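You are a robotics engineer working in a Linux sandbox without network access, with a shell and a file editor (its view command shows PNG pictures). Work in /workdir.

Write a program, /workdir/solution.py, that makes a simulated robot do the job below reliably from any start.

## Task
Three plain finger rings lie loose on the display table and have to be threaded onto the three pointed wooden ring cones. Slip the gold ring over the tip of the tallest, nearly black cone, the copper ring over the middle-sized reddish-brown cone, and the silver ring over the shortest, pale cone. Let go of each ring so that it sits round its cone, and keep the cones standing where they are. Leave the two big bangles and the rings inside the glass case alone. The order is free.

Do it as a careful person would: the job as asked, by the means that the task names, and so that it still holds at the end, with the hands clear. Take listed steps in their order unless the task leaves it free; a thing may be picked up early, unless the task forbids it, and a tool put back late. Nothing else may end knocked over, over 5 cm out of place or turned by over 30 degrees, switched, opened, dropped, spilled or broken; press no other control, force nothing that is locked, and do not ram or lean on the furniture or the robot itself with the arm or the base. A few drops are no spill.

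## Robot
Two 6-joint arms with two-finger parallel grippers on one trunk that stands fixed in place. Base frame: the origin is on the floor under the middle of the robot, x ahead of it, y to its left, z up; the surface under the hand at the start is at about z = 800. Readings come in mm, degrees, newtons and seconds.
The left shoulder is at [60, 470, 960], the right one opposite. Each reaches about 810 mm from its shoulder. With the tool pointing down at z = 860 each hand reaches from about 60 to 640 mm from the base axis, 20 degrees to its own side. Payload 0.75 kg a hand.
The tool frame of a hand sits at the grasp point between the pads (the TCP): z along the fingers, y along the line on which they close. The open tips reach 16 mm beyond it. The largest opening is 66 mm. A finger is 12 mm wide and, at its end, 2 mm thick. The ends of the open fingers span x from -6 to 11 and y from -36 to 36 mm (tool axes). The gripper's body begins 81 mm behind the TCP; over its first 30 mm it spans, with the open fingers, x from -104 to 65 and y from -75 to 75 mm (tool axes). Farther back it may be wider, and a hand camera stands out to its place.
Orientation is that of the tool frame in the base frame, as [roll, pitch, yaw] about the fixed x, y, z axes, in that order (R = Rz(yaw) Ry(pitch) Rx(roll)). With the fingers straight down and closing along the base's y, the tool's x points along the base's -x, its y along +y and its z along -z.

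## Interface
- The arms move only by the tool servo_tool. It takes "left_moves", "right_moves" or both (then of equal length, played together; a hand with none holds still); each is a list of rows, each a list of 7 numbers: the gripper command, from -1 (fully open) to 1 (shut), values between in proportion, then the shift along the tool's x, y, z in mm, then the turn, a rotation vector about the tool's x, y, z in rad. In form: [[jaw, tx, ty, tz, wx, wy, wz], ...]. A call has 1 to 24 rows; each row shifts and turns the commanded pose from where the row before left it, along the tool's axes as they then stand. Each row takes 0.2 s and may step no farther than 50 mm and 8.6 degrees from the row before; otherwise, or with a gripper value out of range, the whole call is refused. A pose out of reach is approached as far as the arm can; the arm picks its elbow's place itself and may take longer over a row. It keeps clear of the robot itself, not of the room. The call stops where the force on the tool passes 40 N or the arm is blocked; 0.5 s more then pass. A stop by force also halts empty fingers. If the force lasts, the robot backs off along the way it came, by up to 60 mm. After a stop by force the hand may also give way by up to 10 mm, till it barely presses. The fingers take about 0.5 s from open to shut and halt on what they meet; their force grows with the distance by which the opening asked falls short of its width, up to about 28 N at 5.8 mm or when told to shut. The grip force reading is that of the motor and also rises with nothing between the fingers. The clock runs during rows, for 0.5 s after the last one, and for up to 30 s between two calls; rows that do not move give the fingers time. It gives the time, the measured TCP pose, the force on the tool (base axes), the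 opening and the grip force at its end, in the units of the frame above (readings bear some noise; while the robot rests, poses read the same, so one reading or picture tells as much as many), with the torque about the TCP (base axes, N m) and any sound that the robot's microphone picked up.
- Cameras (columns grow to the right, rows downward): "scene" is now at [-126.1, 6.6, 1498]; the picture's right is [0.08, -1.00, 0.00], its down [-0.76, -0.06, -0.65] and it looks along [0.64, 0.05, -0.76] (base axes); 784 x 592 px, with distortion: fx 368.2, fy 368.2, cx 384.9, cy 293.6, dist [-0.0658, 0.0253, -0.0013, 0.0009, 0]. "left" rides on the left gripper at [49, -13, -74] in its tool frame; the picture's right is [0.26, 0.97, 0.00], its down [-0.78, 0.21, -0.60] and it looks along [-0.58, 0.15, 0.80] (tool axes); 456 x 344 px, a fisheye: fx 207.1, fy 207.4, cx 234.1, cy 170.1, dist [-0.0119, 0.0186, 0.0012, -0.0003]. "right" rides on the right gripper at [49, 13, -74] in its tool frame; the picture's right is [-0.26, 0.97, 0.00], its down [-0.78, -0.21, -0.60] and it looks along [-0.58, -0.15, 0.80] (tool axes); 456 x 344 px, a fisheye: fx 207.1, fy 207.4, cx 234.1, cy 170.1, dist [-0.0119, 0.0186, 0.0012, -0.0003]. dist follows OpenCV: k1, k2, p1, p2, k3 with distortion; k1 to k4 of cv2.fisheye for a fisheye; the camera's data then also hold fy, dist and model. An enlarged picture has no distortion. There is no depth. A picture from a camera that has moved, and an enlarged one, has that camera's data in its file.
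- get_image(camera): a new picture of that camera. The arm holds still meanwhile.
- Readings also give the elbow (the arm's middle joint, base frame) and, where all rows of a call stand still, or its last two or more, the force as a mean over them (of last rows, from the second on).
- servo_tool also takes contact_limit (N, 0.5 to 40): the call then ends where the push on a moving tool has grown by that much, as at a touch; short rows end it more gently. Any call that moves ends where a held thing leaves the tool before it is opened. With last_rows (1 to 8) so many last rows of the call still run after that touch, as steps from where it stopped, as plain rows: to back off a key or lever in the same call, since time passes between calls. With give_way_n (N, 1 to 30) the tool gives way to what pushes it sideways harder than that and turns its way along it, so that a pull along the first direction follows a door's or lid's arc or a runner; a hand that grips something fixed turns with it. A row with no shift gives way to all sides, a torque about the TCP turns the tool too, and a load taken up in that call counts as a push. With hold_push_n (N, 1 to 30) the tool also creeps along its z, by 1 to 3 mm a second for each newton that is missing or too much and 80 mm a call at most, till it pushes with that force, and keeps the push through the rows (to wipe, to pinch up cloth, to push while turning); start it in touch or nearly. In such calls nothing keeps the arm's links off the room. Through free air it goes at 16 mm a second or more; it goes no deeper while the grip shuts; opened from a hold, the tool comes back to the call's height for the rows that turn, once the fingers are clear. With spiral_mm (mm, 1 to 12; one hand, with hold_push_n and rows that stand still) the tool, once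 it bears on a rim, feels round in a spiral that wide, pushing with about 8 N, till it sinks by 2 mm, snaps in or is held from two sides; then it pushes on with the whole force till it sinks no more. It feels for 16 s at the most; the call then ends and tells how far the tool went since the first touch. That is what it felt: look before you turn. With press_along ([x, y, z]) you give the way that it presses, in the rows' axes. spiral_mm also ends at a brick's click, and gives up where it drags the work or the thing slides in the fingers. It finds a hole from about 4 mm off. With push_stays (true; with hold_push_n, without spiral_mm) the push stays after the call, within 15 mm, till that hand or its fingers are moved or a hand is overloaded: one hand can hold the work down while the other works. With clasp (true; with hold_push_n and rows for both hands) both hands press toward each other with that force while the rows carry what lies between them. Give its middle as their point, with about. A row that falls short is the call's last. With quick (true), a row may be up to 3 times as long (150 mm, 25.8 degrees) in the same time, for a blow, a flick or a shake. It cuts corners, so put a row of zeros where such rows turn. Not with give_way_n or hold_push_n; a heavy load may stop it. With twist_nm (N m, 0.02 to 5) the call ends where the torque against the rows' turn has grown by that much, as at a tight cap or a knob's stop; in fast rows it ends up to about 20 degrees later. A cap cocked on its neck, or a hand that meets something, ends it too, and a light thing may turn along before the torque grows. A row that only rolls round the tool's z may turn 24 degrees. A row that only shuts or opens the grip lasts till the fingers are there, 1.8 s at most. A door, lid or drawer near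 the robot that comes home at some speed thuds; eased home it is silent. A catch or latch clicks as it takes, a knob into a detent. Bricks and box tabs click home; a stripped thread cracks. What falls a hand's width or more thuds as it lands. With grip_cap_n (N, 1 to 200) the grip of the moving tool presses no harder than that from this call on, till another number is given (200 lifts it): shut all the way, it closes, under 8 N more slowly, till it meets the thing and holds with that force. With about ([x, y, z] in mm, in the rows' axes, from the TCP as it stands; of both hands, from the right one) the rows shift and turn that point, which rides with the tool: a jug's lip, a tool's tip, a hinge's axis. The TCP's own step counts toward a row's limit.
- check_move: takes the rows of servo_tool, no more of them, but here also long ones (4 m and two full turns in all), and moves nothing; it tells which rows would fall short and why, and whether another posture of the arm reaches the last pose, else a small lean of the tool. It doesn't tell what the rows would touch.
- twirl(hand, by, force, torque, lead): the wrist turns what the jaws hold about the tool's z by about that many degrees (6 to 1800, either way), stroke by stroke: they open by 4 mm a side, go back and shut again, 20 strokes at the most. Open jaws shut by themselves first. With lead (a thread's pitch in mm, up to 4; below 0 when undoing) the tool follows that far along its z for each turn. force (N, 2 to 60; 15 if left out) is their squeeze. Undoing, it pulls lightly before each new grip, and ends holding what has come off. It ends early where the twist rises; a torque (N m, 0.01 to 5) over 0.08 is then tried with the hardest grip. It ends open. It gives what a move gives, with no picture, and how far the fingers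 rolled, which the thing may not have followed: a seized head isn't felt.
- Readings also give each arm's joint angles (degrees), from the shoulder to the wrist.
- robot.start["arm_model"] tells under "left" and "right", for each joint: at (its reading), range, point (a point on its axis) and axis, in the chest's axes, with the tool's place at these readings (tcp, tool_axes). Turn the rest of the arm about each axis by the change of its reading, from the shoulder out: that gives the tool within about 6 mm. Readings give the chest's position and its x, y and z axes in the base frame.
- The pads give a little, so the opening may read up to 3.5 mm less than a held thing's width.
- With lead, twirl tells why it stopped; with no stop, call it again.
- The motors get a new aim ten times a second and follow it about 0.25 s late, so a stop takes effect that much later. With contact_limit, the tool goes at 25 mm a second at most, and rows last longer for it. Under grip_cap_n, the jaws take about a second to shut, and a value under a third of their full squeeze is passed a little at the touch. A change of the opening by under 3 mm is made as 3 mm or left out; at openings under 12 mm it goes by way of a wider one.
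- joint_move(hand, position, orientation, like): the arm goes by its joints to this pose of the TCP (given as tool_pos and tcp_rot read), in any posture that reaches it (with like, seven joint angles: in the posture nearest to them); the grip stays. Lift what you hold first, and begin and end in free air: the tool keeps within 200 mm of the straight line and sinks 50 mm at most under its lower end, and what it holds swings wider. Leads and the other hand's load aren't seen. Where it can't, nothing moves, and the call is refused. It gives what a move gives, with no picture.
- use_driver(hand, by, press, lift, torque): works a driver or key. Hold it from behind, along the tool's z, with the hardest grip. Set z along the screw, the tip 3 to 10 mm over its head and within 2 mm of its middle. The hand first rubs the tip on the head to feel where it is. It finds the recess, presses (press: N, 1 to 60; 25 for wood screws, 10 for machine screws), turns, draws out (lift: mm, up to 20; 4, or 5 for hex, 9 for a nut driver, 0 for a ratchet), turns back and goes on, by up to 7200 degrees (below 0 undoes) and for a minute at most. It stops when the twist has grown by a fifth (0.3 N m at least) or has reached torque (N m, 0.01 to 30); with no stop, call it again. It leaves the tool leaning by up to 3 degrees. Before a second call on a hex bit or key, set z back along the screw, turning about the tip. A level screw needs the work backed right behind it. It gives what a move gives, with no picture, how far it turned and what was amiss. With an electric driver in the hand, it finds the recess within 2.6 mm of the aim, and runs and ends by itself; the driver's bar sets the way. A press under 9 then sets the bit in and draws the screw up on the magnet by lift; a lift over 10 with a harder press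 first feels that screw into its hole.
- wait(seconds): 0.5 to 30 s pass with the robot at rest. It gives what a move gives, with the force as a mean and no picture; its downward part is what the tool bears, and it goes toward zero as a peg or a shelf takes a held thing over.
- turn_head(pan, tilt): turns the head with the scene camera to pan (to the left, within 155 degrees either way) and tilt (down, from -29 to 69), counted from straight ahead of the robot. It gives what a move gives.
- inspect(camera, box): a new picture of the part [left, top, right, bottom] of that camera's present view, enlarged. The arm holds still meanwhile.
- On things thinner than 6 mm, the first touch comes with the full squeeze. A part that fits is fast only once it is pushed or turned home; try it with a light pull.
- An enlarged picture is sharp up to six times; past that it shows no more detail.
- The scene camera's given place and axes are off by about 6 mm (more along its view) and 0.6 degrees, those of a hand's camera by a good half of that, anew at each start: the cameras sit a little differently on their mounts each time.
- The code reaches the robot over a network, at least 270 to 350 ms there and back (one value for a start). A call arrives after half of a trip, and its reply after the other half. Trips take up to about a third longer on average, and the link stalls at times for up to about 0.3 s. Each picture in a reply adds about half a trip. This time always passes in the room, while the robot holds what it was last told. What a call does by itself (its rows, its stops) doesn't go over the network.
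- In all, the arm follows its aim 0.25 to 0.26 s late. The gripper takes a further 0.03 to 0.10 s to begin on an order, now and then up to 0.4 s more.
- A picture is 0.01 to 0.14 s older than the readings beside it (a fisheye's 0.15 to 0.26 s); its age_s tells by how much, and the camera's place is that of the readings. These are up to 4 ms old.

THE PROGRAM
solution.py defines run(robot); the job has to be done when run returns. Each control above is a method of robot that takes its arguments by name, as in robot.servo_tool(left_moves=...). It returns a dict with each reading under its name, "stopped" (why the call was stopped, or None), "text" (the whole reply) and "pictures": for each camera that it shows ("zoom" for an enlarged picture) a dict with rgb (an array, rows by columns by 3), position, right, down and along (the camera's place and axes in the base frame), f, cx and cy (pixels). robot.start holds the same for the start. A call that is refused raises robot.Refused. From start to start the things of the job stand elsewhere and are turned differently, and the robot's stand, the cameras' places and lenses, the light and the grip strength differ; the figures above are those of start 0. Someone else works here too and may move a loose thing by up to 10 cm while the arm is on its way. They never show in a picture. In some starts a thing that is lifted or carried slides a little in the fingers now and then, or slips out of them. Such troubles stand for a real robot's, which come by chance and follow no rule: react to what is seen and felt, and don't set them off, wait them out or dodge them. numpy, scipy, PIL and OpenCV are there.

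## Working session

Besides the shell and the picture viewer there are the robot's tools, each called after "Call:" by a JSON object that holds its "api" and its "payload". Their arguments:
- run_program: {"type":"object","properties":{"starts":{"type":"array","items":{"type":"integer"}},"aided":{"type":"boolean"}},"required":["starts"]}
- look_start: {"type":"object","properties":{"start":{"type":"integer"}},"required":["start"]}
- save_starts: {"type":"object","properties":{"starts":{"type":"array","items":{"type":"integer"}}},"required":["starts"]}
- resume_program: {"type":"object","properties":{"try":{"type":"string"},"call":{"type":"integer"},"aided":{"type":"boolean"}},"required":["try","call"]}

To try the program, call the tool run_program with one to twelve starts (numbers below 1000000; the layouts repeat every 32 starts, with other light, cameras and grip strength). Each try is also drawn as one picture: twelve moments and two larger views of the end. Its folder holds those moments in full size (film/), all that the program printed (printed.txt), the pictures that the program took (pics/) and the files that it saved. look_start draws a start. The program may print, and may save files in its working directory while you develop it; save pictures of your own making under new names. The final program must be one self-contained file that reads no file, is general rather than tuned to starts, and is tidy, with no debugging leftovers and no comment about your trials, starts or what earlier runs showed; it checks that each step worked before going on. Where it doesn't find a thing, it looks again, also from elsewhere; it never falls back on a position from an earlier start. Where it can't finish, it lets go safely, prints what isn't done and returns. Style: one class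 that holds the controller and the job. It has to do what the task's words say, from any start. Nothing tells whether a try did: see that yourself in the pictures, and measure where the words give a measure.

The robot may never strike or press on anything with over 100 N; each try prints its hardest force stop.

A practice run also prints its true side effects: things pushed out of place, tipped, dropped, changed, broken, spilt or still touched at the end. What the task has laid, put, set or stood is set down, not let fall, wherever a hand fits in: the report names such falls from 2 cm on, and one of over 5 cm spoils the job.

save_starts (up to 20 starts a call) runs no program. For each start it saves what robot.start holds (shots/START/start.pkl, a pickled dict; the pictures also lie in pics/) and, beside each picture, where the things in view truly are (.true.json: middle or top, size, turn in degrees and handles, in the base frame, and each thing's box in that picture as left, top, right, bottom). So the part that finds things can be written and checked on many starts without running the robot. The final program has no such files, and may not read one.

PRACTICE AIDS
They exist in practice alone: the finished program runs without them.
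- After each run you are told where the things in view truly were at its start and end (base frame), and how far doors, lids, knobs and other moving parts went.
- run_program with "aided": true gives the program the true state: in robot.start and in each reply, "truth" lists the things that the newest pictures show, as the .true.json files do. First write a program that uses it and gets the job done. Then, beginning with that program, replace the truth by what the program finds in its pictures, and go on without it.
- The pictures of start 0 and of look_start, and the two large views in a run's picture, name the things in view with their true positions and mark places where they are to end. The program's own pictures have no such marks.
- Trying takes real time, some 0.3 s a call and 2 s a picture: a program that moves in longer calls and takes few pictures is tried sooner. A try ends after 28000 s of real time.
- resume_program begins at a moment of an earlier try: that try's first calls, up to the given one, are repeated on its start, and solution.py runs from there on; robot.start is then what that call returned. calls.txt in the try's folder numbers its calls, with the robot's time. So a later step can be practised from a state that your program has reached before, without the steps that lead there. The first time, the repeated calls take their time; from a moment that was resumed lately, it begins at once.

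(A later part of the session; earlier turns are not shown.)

Call:
{"api": "run_program", "payload": {"starts": [140,142,143,144,145,146,147,148,149,150,151,152], "aided": false}}

```text
start 140: the program ran to its end; ended at 311 s after 149 calls; force stops 0; side effects: none; picture: runs/037_start140/film.png
truly, at the start (base frame, mm): plain ring middle [313.0, 109.0, 802.0], turned 33.0 degrees; ring cone middle [363.0, 89.0, 842.0], turned -88.0 degrees; plain ring middle [276.0, -88.0, 802.0], turned -84.0 degrees; ring cone middle [359.0, -18.0, 835.0], turned 119.0 degrees; plain ring middle [267.0, -322.0, 802.0], turned 37.0 degrees; ring cone middle [407.0, -197.0, 825.0], turned 30.0 degrees; sponge middle [520.0, -450.0, 816.0]; jewellery tray middle [522.0, -210.0, 808.0], turned -90.0 degrees; copper bangle middle [472.0, 100.0, 806.0], turned -90.0 degrees; silver bangle middle [472.0, 200.0, 806.0], turned -90.0 degrees; earring card middle [520.0, -580.0, 803.0], turned -96.0 degrees; ring box lid middle [477.0, 320.0, 829.0], turned -96.0 degrees; bead brooch middle [710.0, -477.0, 813.0], turned -90.0 degrees; basket lid middle [750.0, -220.0, 863.0], turned -90.0 degrees; ring box middle [477.0, 320.0, 816.0], turned -96.0 degrees; small basket middle [749.0, -227.0, 828.0], turned -90.0 degrees
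truly, at the end (base frame, mm): plain ring middle [364.0, 88.0, 887.0], turned 21.0 degrees; ring cone middle [364.0, 89.0, 842.0], turned -90.0 degrees; plain ring middle [358.0, -19.0, 872.0], turned -90.0 degrees; ring cone middle [359.0, -18.0, 835.0], turned 119.0 degrees; plain ring middle [406.0, -197.0, 852.0], turned 0.0 degrees; ring cone middle [407.0, -197.0, 825.0], turned 30.0 degrees; ring box lid middle [477.0, 410.0, 829.0], turned -82.0 degrees; ring box middle [477.0, 410.0, 816.0], turned -82.0 degrees; ring box lid middle [477.0, 320.0, 829.0], turned -96.0 degrees; sponge middle [520.0, -450.0, 816.0]; ring box middle [477.0, 320.0, 816.0], turned -96.0 degrees; earring card middle [520.0, -580.0, 803.0], turned -96.0 degrees; silver bangle middle [472.0, 200.0, 806.0], turned -90.0 degrees; card wallet middle [520.0, -710.0, 804.0], turned -83.0 degrees; jewellery tray middle [522.0, -210.0, 808.0], turned -90.0 degrees
Done: the silver ring is on its cone.
Done: the copper ring is on its cone.
Done: the gold ring is on its cone.

start 142: the program ran to its end; ended at 259 s after 124 calls; force stops 0; side effects: none; picture: runs/037_start142/film.png
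truly, at the start (base frame, mm): plain ring middle [320.0, 209.0, 802.0], turned -108.0 degrees; ring cone middle [351.0, 371.0, 842.0], turned 174.0 degrees; plain ring middle [301.0, 36.0, 802.0], turned -115.0 degrees; ring cone middle [414.0, 118.0, 835.0], turned -26.0 degrees; plain ring middle [393.0, -59.0, 802.0], turned 78.0 degrees; ring cone middle [464.0, -75.0, 825.0], turned 127.0 degrees; jewellery tray middle [572.0, -110.0, 808.0], turned -90.0 degrees; copper bangle middle [570.0, 240.0, 806.0], turned -90.0 degrees; silver bangle middle [570.0, 340.0, 806.0], turned -90.0 degrees; ring box lid middle [575.0, 460.0, 829.0], turned -96.0 degrees; ring box middle [575.0, 460.0, 816.0], turned -96.0 degrees; sponge middle [570.0, -350.0, 816.0]; ring box lid middle [575.0, 550.0, 829.0], turned -82.0 degrees; ring box middle [575.0, 550.0, 816.0], turned -82.0 degrees
truly, at the end (base frame, mm): plain ring middle [351.0, 370.0, 887.0], turned -81.0 degrees; ring cone middle [351.0, 371.0, 842.0], turned 174.0 degrees; plain ring middle [414.0, 118.0, 872.0], turned -98.0 degrees; ring cone middle [414.0, 118.0, 835.0], turned -26.0 degrees; plain ring middle [464.0, -74.0, 852.0], turned 101.0 degrees; ring cone middle [464.0, -75.0, 825.0], turned 127.0 degrees; ring box lid middle [575.0, 460.0, 829.0], turned -96.0 degrees; ring box lid middle [575.0, 550.0, 829.0], turned -82.0 degrees; ring box middle [575.0, 460.0, 816.0], turned -96.0 degrees; earring card middle [570.0, -480.0, 803.0], turned -96.0 degrees; ring box middle [575.0, 550.0, 816.0], turned -82.0 degrees; sponge middle [570.0, -350.0, 816.0]; silver bangle middle [570.0, 340.0, 806.0], turned -90.0 degrees; card wallet middle [570.0, -610.0, 804.0], turned -83.0 degrees; copper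 bangle middle [570.0, 240.0, 806.0], turned -90.0 degrees
Done: the silver ring is on its cone.
Done: the copper ring is on its cone.
Done: the gold ring is on its cone.

start 143: the program ran to its end; ended at 262 s after 125 calls; force stops 0; side effects: none; picture: runs/037_start143/film.png
truly, at the start (base frame, mm): plain ring middle [276.0, 155.0, 802.0], turned -125.0 degrees; ring cone middle [305.0, 298.0, 842.0], turned -91.0 degrees; plain ring middle [275.0, -26.0, 802.0], turned -60.0 degrees; ring cone middle [345.0, 74.0, 835.0], turned 19.0 degrees; plain ring middle [262.0, -227.0, 802.0], turned 151.0 degrees; ring cone middle [429.0, -213.0, 825.0], turned -74.0 degrees; copper bangle middle [520.0, 136.0, 806.0], turned -90.0 degrees; jewellery tray middle [522.0, -110.0, 808.0], turned -90.0 degrees; silver bangle middle [520.0, 236.0, 806.0], turned -90.0 degrees; sponge middle [520.0, -350.0, 816.0]; ring box lid middle [525.0, 356.0, 829.0], turned -96.0 degrees; ring box middle [525.0, 356.0, 816.0], turned -96.0 degrees; ring box lid middle [525.0, 446.0, 829.0], turned -82.0 degrees; ring box middle [525.0, 446.0, 816.0], turned -82.0 degrees; round palm bag middle [714.0, 81.0, 819.0], turned -90.0 degrees
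truly, at the end (base frame, mm): plain ring middle [305.0, 298.0, 887.0], turned -106.0 degrees; ring cone middle [305.0, 298.0, 842.0], turned -91.0 degrees; plain ring middle [346.0, 74.0, 872.0], turned -53.0 degrees; ring cone middle [345.0, 74.0, 835.0], turned 19.0 degrees; plain ring middle [429.0, -213.0, 852.0], turned 140.0 degrees; ring cone middle [429.0, -213.0, 825.0], turned -74.0 degrees; ring box lid middle [525.0, 446.0, 829.0], turned -82.0 degrees; ring box middle [525.0, 446.0, 816.0], turned -82.0 degrees; ring box lid middle [525.0, 356.0, 829.0], turned -96.0 degrees; earring card middle [520.0, -480.0, 803.0], turned -96.0 degrees; ring box middle [525.0, 356.0, 816.0], turned -96.0 degrees; sponge middle [520.0, -350.0, 816.0]; card wallet middle [520.0, -610.0, 804.0], turned -83.0 degrees; silver bangle middle [520.0, 236.0, 806.0], turned -90.0 degrees
Done: the silver ring is on its cone.
Done: the copper ring is on its cone.
Done: the gold ring is on its cone.

start 144: the program ran to its end; ended at 292 s after 144 calls; force stops 0; side effects: none; picture: runs/037_start144/film.png
truly, at the start (base frame, mm): plain ring middle [260.0, 76.0, 802.0], turned 71.0 degrees; ring cone middle [328.0, 106.0, 842.0], turned 78.0 degrees; plain ring middle [390.0, -131.0, 802.0], turned 100.0 degrees; ring cone middle [406.0, 6.0, 835.0], turned 12.0 degrees; plain ring middle [348.0, -315.0, 802.0], turned 2.0 degrees; ring cone middle [299.0, -295.0, 825.0], turned -27.0 degrees; jewellery tray middle [522.0, -160.0, 808.0], turned -90.0 degrees; sponge middle [520.0, -400.0, 816.0]; copper bangle middle [520.0, 74.0, 806.0], turned -90.0 degrees; silver bangle middle [520.0, 174.0, 806.0], turned -90.0 degrees; earring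 card middle [520.0, -530.0, 803.0], turned -96.0 degrees; basket lid middle [750.0, -170.0, 863.0], turned -90.0 degrees; ring box lid middle [525.0, 294.0, 829.0], turned -96.0 degrees; small basket middle [749.0, -177.0, 828.0], turned -90.0 degrees; ring box middle [525.0, 294.0, 816.0], turned -96.0 degrees; bead brooch middle [710.0, -427.0, 813.0], turned -90.0 degrees
truly, at the end (base frame, mm): plain ring middle [328.0, 106.0, 887.0], turned 30.0 degrees; ring cone middle [328.0, 106.0, 842.0], turned 78.0 degrees; plain ring middle [406.0, 6.0, 872.0], turned 92.0 degrees; ring cone middle [406.0, 6.0, 835.0], turned 12.0 degrees; plain ring middle [300.0, -296.0, 852.0], turned 49.0 degrees; ring cone middle [299.0, -295.0, 825.0], turned -27.0 degrees; ring box lid middle [525.0, 384.0, 829.0], turned -82.0 degrees; sponge middle [520.0, -400.0, 816.0]; ring box middle [525.0, 384.0, 816.0], turned -82.0 degrees; earring card middle [520.0, -530.0, 803.0], turned -96.0 degrees; ring box lid middle [525.0, 294.0, 829.0], turned -96.0 degrees; ring box middle [525.0, 294.0, 816.0], turned -96.0 degrees; card wallet middle [520.0, -660.0, 804.0], turned -83.0 degrees; silver bangle middle [520.0, 174.0, 806.0], turned -90.0 degrees
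Trouble: the ring is not where it was seen.
Done: the silver ring is on its cone.
Done: the copper ring is on its cone.
Done: the gold ring is on its cone.

start 145: the program ran to its end; ended at 262 s after 125 calls; force stops 0; side effects: none; picture: runs/037_start145/film.png
truly, at the start (base frame, mm): plain ring middle [297.0, 241.0, 802.0], turned -163.0 degrees; ring cone middle [353.0, 184.0, 842.0], turned 72.0 degrees; plain ring middle [310.0, -39.0, 802.0], turned -145.0 degrees; ring cone middle [328.0, 66.0, 835.0], turned -123.0 degrees; plain ring middle [293.0, -209.0, 802.0], turned 70.0 degrees; ring cone middle [385.0, -62.0, 825.0], turned 97.0 degrees; copper bangle middle [492.0, 200.0, 806.0], turned -90.0 degrees; silver bangle middle [492.0, 300.0, 806.0], turned -90.0 degrees; ring box lid middle [497.0, 420.0, 829.0], turned -96.0 degrees; ring box middle [497.0, 420.0, 816.0], turned -96.0 degrees; jewellery tray middle [572.0, -110.0, 808.0], turned -90.0 degrees; ring box lid middle [497.0, 510.0, 829.0], turned -82.0 degrees; ring box middle [497.0, 510.0, 816.0], turned -82.0 degrees; sponge middle [570.0, -350.0, 816.0]
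truly, at the end (base frame, mm): plain ring middle [354.0, 184.0, 887.0], turned -162.0 degrees; ring cone middle [353.0, 184.0, 842.0], turned 72.0 degrees; plain ring middle [328.0, 66.0, 872.0], turned -148.0 degrees; ring cone middle [328.0, 66.0, 835.0], turned -123.0 degrees; plain ring middle [385.0, -63.0, 852.0], turned 74.0 degrees; ring cone middle [385.0, -62.0, 825.0], turned 97.0 degrees; ring box lid middle [497.0, 510.0, 829.0], turned -82.0 degrees; ring box lid middle [497.0, 420.0, 829.0], turned -96.0 degrees; ring box middle [497.0, 510.0, 816.0], turned -82.0 degrees; ring box middle [497.0, 420.0, 816.0], turned -96.0 degrees; silver bangle middle [492.0, 300.0, 806.0], turned -90.0 degrees; earring card middle [570.0, -480.0, 803.0], turned -96.0 degrees; sponge middle [570.0, -350.0, 816.0]; card wallet middle [570.0, -610.0, 804.0], turned -83.0 degrees; copper bangle middle [492.0, 200.0, 806.0], turned -90.0 degrees
Done: the silver ring is on its cone.
Done: the copper ring is on its cone.
Done: the gold ring is on its cone.

start 146: the program ran to its end; ended at 307 s after 148 calls; force stops 0; side effects: none; picture: runs/037_start146/film.png
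truly, at the start (base frame, mm): plain ring middle [302.0, 81.0, 802.0], turned -109.0 degrees; ring cone middle [450.0, 151.0, 842.0], turned 147.0 degrees; plain ring middle [482.0, -26.0, 802.0], turned 23.0 degrees; ring cone middle [412.0, 87.0, 835.0], turned 140.0 degrees; plain ring middle [323.0, -87.0, 802.0], turned -126.0 degrees; ring cone middle [403.0, -87.0, 825.0], turned -79.0 degrees; jewellery tray middle [522.0, -160.0, 808.0], turned -90.0 degrees; copper bangle middle [574.0, 150.0, 806.0], turned -90.0 degrees; silver bangle middle [574.0, 250.0, 806.0], turned -90.0 degrees; sponge middle [520.0, -400.0, 816.0]; ring box lid middle [579.0, 370.0, 829.0], turned -96.0 degrees; ring box middle [579.0, 370.0, 816.0], turned -96.0 degrees; basket lid middle [750.0, -170.0, 863.0], turned -90.0 degrees
truly, at the end (base frame, mm): plain ring middle [450.0, 150.0, 887.0], turned -92.0 degrees; ring cone middle [450.0, 151.0, 842.0], turned 147.0 degrees; plain ring middle [413.0, 87.0, 872.0], turned 23.0 degrees; ring cone middle [413.0, 86.0, 835.0], turned 140.0 degrees; plain ring middle [402.0, -87.0, 852.0], turned -114.0 degrees; ring cone middle [403.0, -87.0, 825.0], turned -79.0 degrees; sponge middle [520.0, -400.0, 816.0]; earring card middle [520.0, -530.0, 803.0], turned -96.0 degrees; ring box lid middle [579.0, 460.0, 829.0], turned -82.0 degrees; ring box lid middle [579.0, 370.0, 829.0], turned -96.0 degrees; ring box middle [579.0, 460.0, 816.0], turned -82.0 degrees; card wallet middle [520.0, -660.0, 804.0], turned -83.0 degrees; ring box middle [579.0, 370.0, 816.0], turned -96.0 degrees; silver bangle middle [574.0, 250.0, 806.0], turned -90.0 degrees
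Done: the silver ring is on its cone.
Done: the copper ring is on its cone.
Done: the gold ring is on its cone.

start 147: the program ran to its end; ended at 283 s after 139 calls; force stops 0; side effects: none; picture: runs/037_start147/film.png
truly, at the start (base frame, mm): plain ring middle [314.0, 42.0, 802.0], turned 104.0 degrees; ring cone middle [326.0, 233.0, 842.0], turned 128.0 degrees; plain ring middle [326.0, -147.0, 802.0], turned 32.0 degrees; ring cone middle [388.0, -37.0, 835.0], turned 132.0 degrees; plain ring middle [368.0, -183.0, 802.0], turned 12.0 degrees; ring cone middle [360.0, -234.0, 825.0], turned -147.0 degrees; copper bangle middle [520.0, 67.0, 806.0], turned -90.0 degrees; silver bangle middle [520.0, 167.0, 806.0], turned -90.0 degrees; jewellery tray middle [522.0, -110.0, 808.0], turned -90.0 degrees; ring box lid middle [525.0, 287.0, 829.0], turned -96.0 degrees; ring box middle [525.0, 287.0, 816.0], turned -96.0 degrees; sponge middle [520.0, -350.0, 816.0]; ring box lid middle [525.0, 377.0, 829.0], turned -82.0 degrees; ring box middle [525.0, 377.0, 816.0], turned -82.0 degrees; round palm bag middle [714.0, 81.0, 819.0], turned -90.0 degrees; earring card middle [520.0, -480.0, 803.0], turned -96.0 degrees
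truly, at the end (base frame, mm): plain ring middle [326.0, 232.0, 887.0], turned 135.0 degrees; ring cone middle [326.0, 233.0, 842.0], turned 128.0 degrees; plain ring middle [388.0, -37.0, 872.0], turned 20.0 degrees; ring cone middle [388.0, -37.0, 835.0], turned 132.0 degrees; plain ring middle [359.0, -234.0, 852.0], turned 13.0 degrees; ring cone middle [360.0, -234.0, 825.0], turned -147.0 degrees; ring box lid middle [525.0, 377.0, 829.0], turned -82.0 degrees; earring card middle [520.0, -480.0, 803.0], turned -96.0 degrees; ring box middle [525.0, 377.0, 816.0], turned -82.0 degrees; sponge middle [520.0, -350.0, 816.0]; card wallet middle [520.0, -610.0, 804.0], turned -83.0 degrees; ring box lid middle [525.0, 287.0, 829.0], turned -96.0 degrees; ring box middle [525.0, 287.0, 816.0], turned -96.0 degrees; silver bangle middle [520.0, 167.0, 806.0], turned -90.0 degrees
Trouble: the ring is not where it was seen.
Done: the silver ring is on its cone.
Done: the copper ring is on its cone.
Done: the gold ring is on its cone.

start 148: the program ran to its end; ended at 316 s after 147 calls; force stops 0; side effects: none; picture: runs/037_start148/film.png
truly, at the start (base frame, mm): plain ring middle [293.0, 163.0, 802.0], turned 158.0 degrees; ring cone middle [409.0, 242.0, 842.0], turned -34.0 degrees; plain ring middle [354.0, -20.0, 802.0], turned -12.0 degrees; ring cone middle [342.0, 81.0, 835.0], turned 60.0 degrees; plain ring middle [343.0, -328.0, 802.0], turned -68.0 degrees; ring cone middle [476.0, -139.0, 825.0], turned 80.0 degrees; silver bangle middle [508.0, 200.0, 806.0], turned -90.0 degrees; ring box lid middle [513.0, 320.0, 829.0], turned -96.0 degrees; jewellery tray middle [572.0, -210.0, 808.0], turned -90.0 degrees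; copper bangle middle [508.0, 100.0, 806.0], turned -90.0 degrees; ring box middle [513.0, 320.0, 816.0], turned -96.0 degrees; ring box lid middle [513.0, 410.0, 829.0], turned -82.0 degrees; ring box middle [513.0, 410.0, 816.0], turned -82.0 degrees; sponge middle [570.0, -450.0, 816.0]; basket lid middle [800.0, -220.0, 863.0], turned -90.0 degrees
truly, at the end (base frame, mm): plain ring middle [409.0, 241.0, 887.0], turned -177.0 degrees; ring cone middle [409.0, 242.0, 842.0], turned -34.0 degrees; plain ring middle [341.0, 81.0, 872.0], turned -1.0 degrees; ring cone middle [342.0, 81.0, 835.0], turned 60.0 degrees; plain ring middle [476.0, -140.0, 852.0], turned -107.0 degrees; ring cone middle [476.0, -139.0, 825.0], turned 80.0 degrees; ring box lid middle [513.0, 410.0, 829.0], turned -82.0 degrees; ring box middle [513.0, 410.0, 816.0], turned -82.0 degrees; ring box lid middle [513.0, 320.0, 829.0], turned -96.0 degrees; ring box middle [513.0, 320.0, 816.0], turned -96.0 degrees; sponge middle [570.0, -450.0, 816.0]; earring card middle [570.0, -580.0, 803.0], turned -96.0 degrees; silver bangle middle [508.0, 200.0, 806.0], turned -90.0 degrees; card wallet middle [570.0, -710.0, 804.0], turned -83.0 degrees; jewellery tray middle [572.0, -210.0, 808.0], turned -90.0 degrees
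Trouble: the ring is not where it was seen.
Done: the silver ring is on its cone.
Done: the copper ring is on its cone.
Done: the gold ring is on its cone.

start 149: the program ran to its end; ended at 268 s after 127 calls; force stops 0; side effects: none; picture: runs/037_start149/film.png
truly, at the start (base frame, mm): plain ring middle [275.0, 174.0, 802.0], turned -42.0 degrees; ring cone middle [307.0, 300.0, 842.0], turned -23.0 degrees; plain ring middle [311.0, 33.0, 802.0], turned 96.0 degrees; ring cone middle [272.0, 110.0, 835.0], turned 35.0 degrees; plain ring middle [290.0, -56.0, 802.0], turned 15.0 degrees; ring cone middle [353.0, -172.0, 825.0], turned 83.0 degrees; jewellery tray middle [522.0, -110.0, 808.0], turned -90.0 degrees; copper bangle middle [460.0, 200.0, 806.0], turned -90.0 degrees; silver bangle middle [460.0, 300.0, 806.0], turned -90.0 degrees; sponge middle [520.0, -350.0, 816.0]; ring box lid middle [465.0, 420.0, 829.0], turned -96.0 degrees; ring box middle [465.0, 420.0, 816.0], turned -96.0 degrees; basket lid middle [750.0, -120.0, 863.0], turned -90.0 degrees; round palm bag middle [714.0, 81.0, 819.0], turned -90.0 degrees; small basket middle [749.0, -127.0, 828.0], turned -90.0 degrees
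truly, at the end (base frame, mm): plain ring middle [307.0, 300.0, 887.0], turned 0.0 degrees; ring cone middle [307.0, 300.0, 842.0], turned -23.0 degrees; plain ring middle [272.0, 110.0, 872.0], turned 147.0 degrees; ring cone middle [272.0, 110.0, 835.0], turned 35.0 degrees; plain ring middle [353.0, -172.0, 852.0], turned 1.0 degrees; ring cone middle [353.0, -172.0, 825.0], turned 83.0 degrees; ring box lid middle [465.0, 510.0, 829.0], turned -82.0 degrees; ring box lid middle [465.0, 420.0, 829.0], turned -96.0 degrees; ring box middle [465.0, 510.0, 816.0], turned -82.0 degrees; ring box middle [465.0, 420.0, 816.0], turned -96.0 degrees; earring card middle [520.0, -480.0, 803.0], turned -96.0 degrees; silver bangle middle [460.0, 300.0, 806.0], turned -90.0 degrees; sponge middle [520.0, -350.0, 816.0]; card wallet middle [520.0, -610.0, 804.0], turned -83.0 degrees; copper bangle middle [460.0, 200.0, 806.0], turned -90.0 degrees
Done: the silver ring is on its cone.
Done: the copper ring is on its cone.
Done: the gold ring is on its cone.

start 150: the program ran to its end; ended at 274 s after 131 calls; force stops 0; side effects: none; picture: runs/037_start150/film.png
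truly, at the start (base frame, mm): plain ring middle [468.0, 159.0, 802.0], turned -11.0 degrees; ring cone middle [486.0, 253.0, 842.0], turned -162.0 degrees; plain ring middle [504.0, 72.0, 802.0], turned 164.0 degrees; ring cone middle [359.0, 103.0, 835.0], turned -39.0 degrees; plain ring middle [329.0, -67.0, 802.0], turned 151.0 degrees; ring cone middle [459.0, -54.0, 825.0], turned -39.0 degrees; silver bangle middle [602.0, 300.0, 806.0], turned -90.0 degrees; copper bangle middle [602.0, 200.0, 806.0], turned -90.0 degrees; ring box lid middle [607.0, 420.0, 829.0], turned -96.0 degrees; ring box middle [607.0, 420.0, 816.0], turned -96.0 degrees; jewellery tray middle [572.0, -110.0, 808.0], turned -90.0 degrees; ring box lid middle [607.0, 510.0, 829.0], turned -82.0 degrees; ring box middle [607.0, 510.0, 816.0], turned -82.0 degrees; sponge middle [570.0, -350.0, 816.0]; round palm bag middle [764.0, 81.0, 819.0], turned -90.0 degrees
truly, at the end (base frame, mm): plain ring middle [486.0, 252.0, 887.0], turned 20.0 degrees; ring cone middle [486.0, 253.0, 842.0], turned -162.0 degrees; plain ring middle [359.0, 103.0, 872.0], turned 158.0 degrees; ring cone middle [359.0, 103.0, 835.0], turned -39.0 degrees; plain ring middle [458.0, -54.0, 852.0], turned 143.0 degrees; ring cone middle [459.0, -54.0, 825.0], turned -39.0 degrees; earring card middle [570.0, -480.0, 803.0], turned -96.0 degrees; sponge middle [570.0, -350.0, 816.0]; ring box lid middle [607.0, 510.0, 829.0], turned -82.0 degrees; ring box lid middle [607.0, 420.0, 829.0], turned -96.0 degrees; ring box middle [607.0, 510.0, 816.0], turned -82.0 degrees; ring box middle [607.0, 420.0, 816.0], turned -96.0 degrees; card wallet middle [570.0, -610.0, 804.0], turned -83.0 degrees; silver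 bangle middle [602.0, 300.0, 806.0], turned -90.0 degrees
Done: the silver ring is on its cone.
Done: the copper ring is on its cone.
Done: the gold ring is on its cone.

start 151: the program ran to its end; ended at 256 s after 126 calls; force stops 0; side effects: none; picture: runs/037_start151/film.png
truly, at the start (base frame, mm): plain ring middle [246.0, 42.0, 802.0], turned 81.0 degrees; ring cone middle [384.0, 144.0, 842.0], turned -14.0 degrees; plain ring middle [312.0, -175.0, 802.0], turned 152.0 degrees; ring cone middle [431.0, -36.0, 835.0], turned 98.0 degrees; plain ring middle [277.0, -394.0, 802.0], turned -33.0 degrees; ring cone middle [419.0, -274.0, 825.0], turned -56.0 degrees; copper bangle middle [520.0, 48.0, 806.0], turned -90.0 degrees; jewellery tray middle [522.0, -110.0, 808.0], turned -90.0 degrees; silver bangle middle [520.0, 148.0, 806.0], turned -90.0 degrees; sponge middle [520.0, -350.0, 816.0]; earring card middle [520.0, -480.0, 803.0], turned -96.0 degrees; ring box lid middle [525.0, 268.0, 829.0], turned -96.0 degrees; ring box middle [525.0, 268.0, 816.0], turned -96.0 degrees; card wallet middle [520.0, -610.0, 804.0], turned -83.0 degrees; round palm bag middle [714.0, 81.0, 819.0], turned -90.0 degrees; bead brooch middle [710.0, -377.0, 813.0], turned -90.0 degrees
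truly, at the end (base frame, mm): plain ring middle [383.0, 144.0, 887.0], turned 98.0 degrees; ring cone middle [384.0, 144.0, 842.0], turned -14.0 degrees; plain ring middle [431.0, -36.0, 872.0], turned 159.0 degrees; ring cone middle [431.0, -36.0, 835.0], turned 98.0 degrees; plain ring middle [420.0, -273.0, 852.0], turned -10.0 degrees; ring cone middle [419.0, -274.0, 825.0], turned -56.0 degrees; ring box lid middle [525.0, 358.0, 829.0], turned -82.0 degrees; earring card middle [520.0, -480.0, 803.0], turned -96.0 degrees; sponge middle [520.0, -350.0, 816.0]; ring box middle [525.0, 358.0, 816.0], turned -82.0 degrees; card wallet middle [520.0, -610.0, 804.0], turned -83.0 degrees; ring box lid middle [525.0, 268.0, 829.0], turned -96.0 degrees; ring box middle [525.0, 268.0, 816.0], turned -96.0 degrees
Done: the silver ring is on its cone.
Done: the copper ring is on its cone.
Done: the gold ring is on its cone.

start 152: the program ran to its end; ended at 266 s after 132 calls; force stops 0; side effects: none; picture: runs/037_start152/film.png
truly, at the start (base frame, mm): plain ring middle [361.0, 112.0, 802.0], turned -144.0 degrees; ring cone middle [415.0, 226.0, 842.0], turned 92.0 degrees; plain ring middle [373.0, 22.0, 802.0], turned -152.0 degrees; ring cone middle [481.0, 60.0, 835.0], turned 1.0 degrees; plain ring middle [409.0, -123.0, 802.0], turned 104.0 degrees; ring cone middle [344.0, -131.0, 825.0], turned 31.0 degrees; jewellery tray middle [572.0, -160.0, 808.0], turned -90.0 degrees; copper bangle middle [570.0, 117.0, 806.0], turned -90.0 degrees; silver bangle middle [570.0, 217.0, 806.0], turned -90.0 degrees; ring box lid middle [575.0, 337.0, 829.0], turned -96.0 degrees; ring box middle [575.0, 337.0, 816.0],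 turned -96.0 degrees; sponge middle [570.0, -400.0, 816.0]; ring box lid middle [575.0, 427.0, 829.0], turned -82.0 degrees
truly, at the end (base frame, mm): plain ring middle [415.0, 226.0, 887.0], turned -111.0 degrees; ring cone middle [415.0, 226.0, 842.0], turned 92.0 degrees; plain ring middle [480.0, 60.0, 872.0], turned -140.0 degrees; ring cone middle [481.0, 60.0, 835.0], turned 1.0 degrees; plain ring middle [344.0, -131.0, 852.0], turned 117.0 degrees; ring cone middle [344.0, -131.0, 825.0], turned 31.0 degrees; ring box lid middle [575.0, 427.0, 829.0], turned -82.0 degrees; sponge middle [570.0, -400.0, 816.0]; ring box middle [575.0, 427.0, 816.0], turned -82.0 degrees; earring card middle [570.0, -530.0, 803.0], turned -96.0 degrees; ring box lid middle [575.0, 337.0, 829.0], turned -96.0 degrees; ring box middle [575.0, 337.0, 816.0], turned -96.0 degrees; card wallet middle [570.0, -660.0, 804.0], turned -83.0 degrees; silver bangle middle [570.0, 217.0, 806.0], turned -90.0 degrees
Done: the silver ring is on its cone.
Done: the copper ring is on its cone.
Done: the gold ring is on its cone.
```

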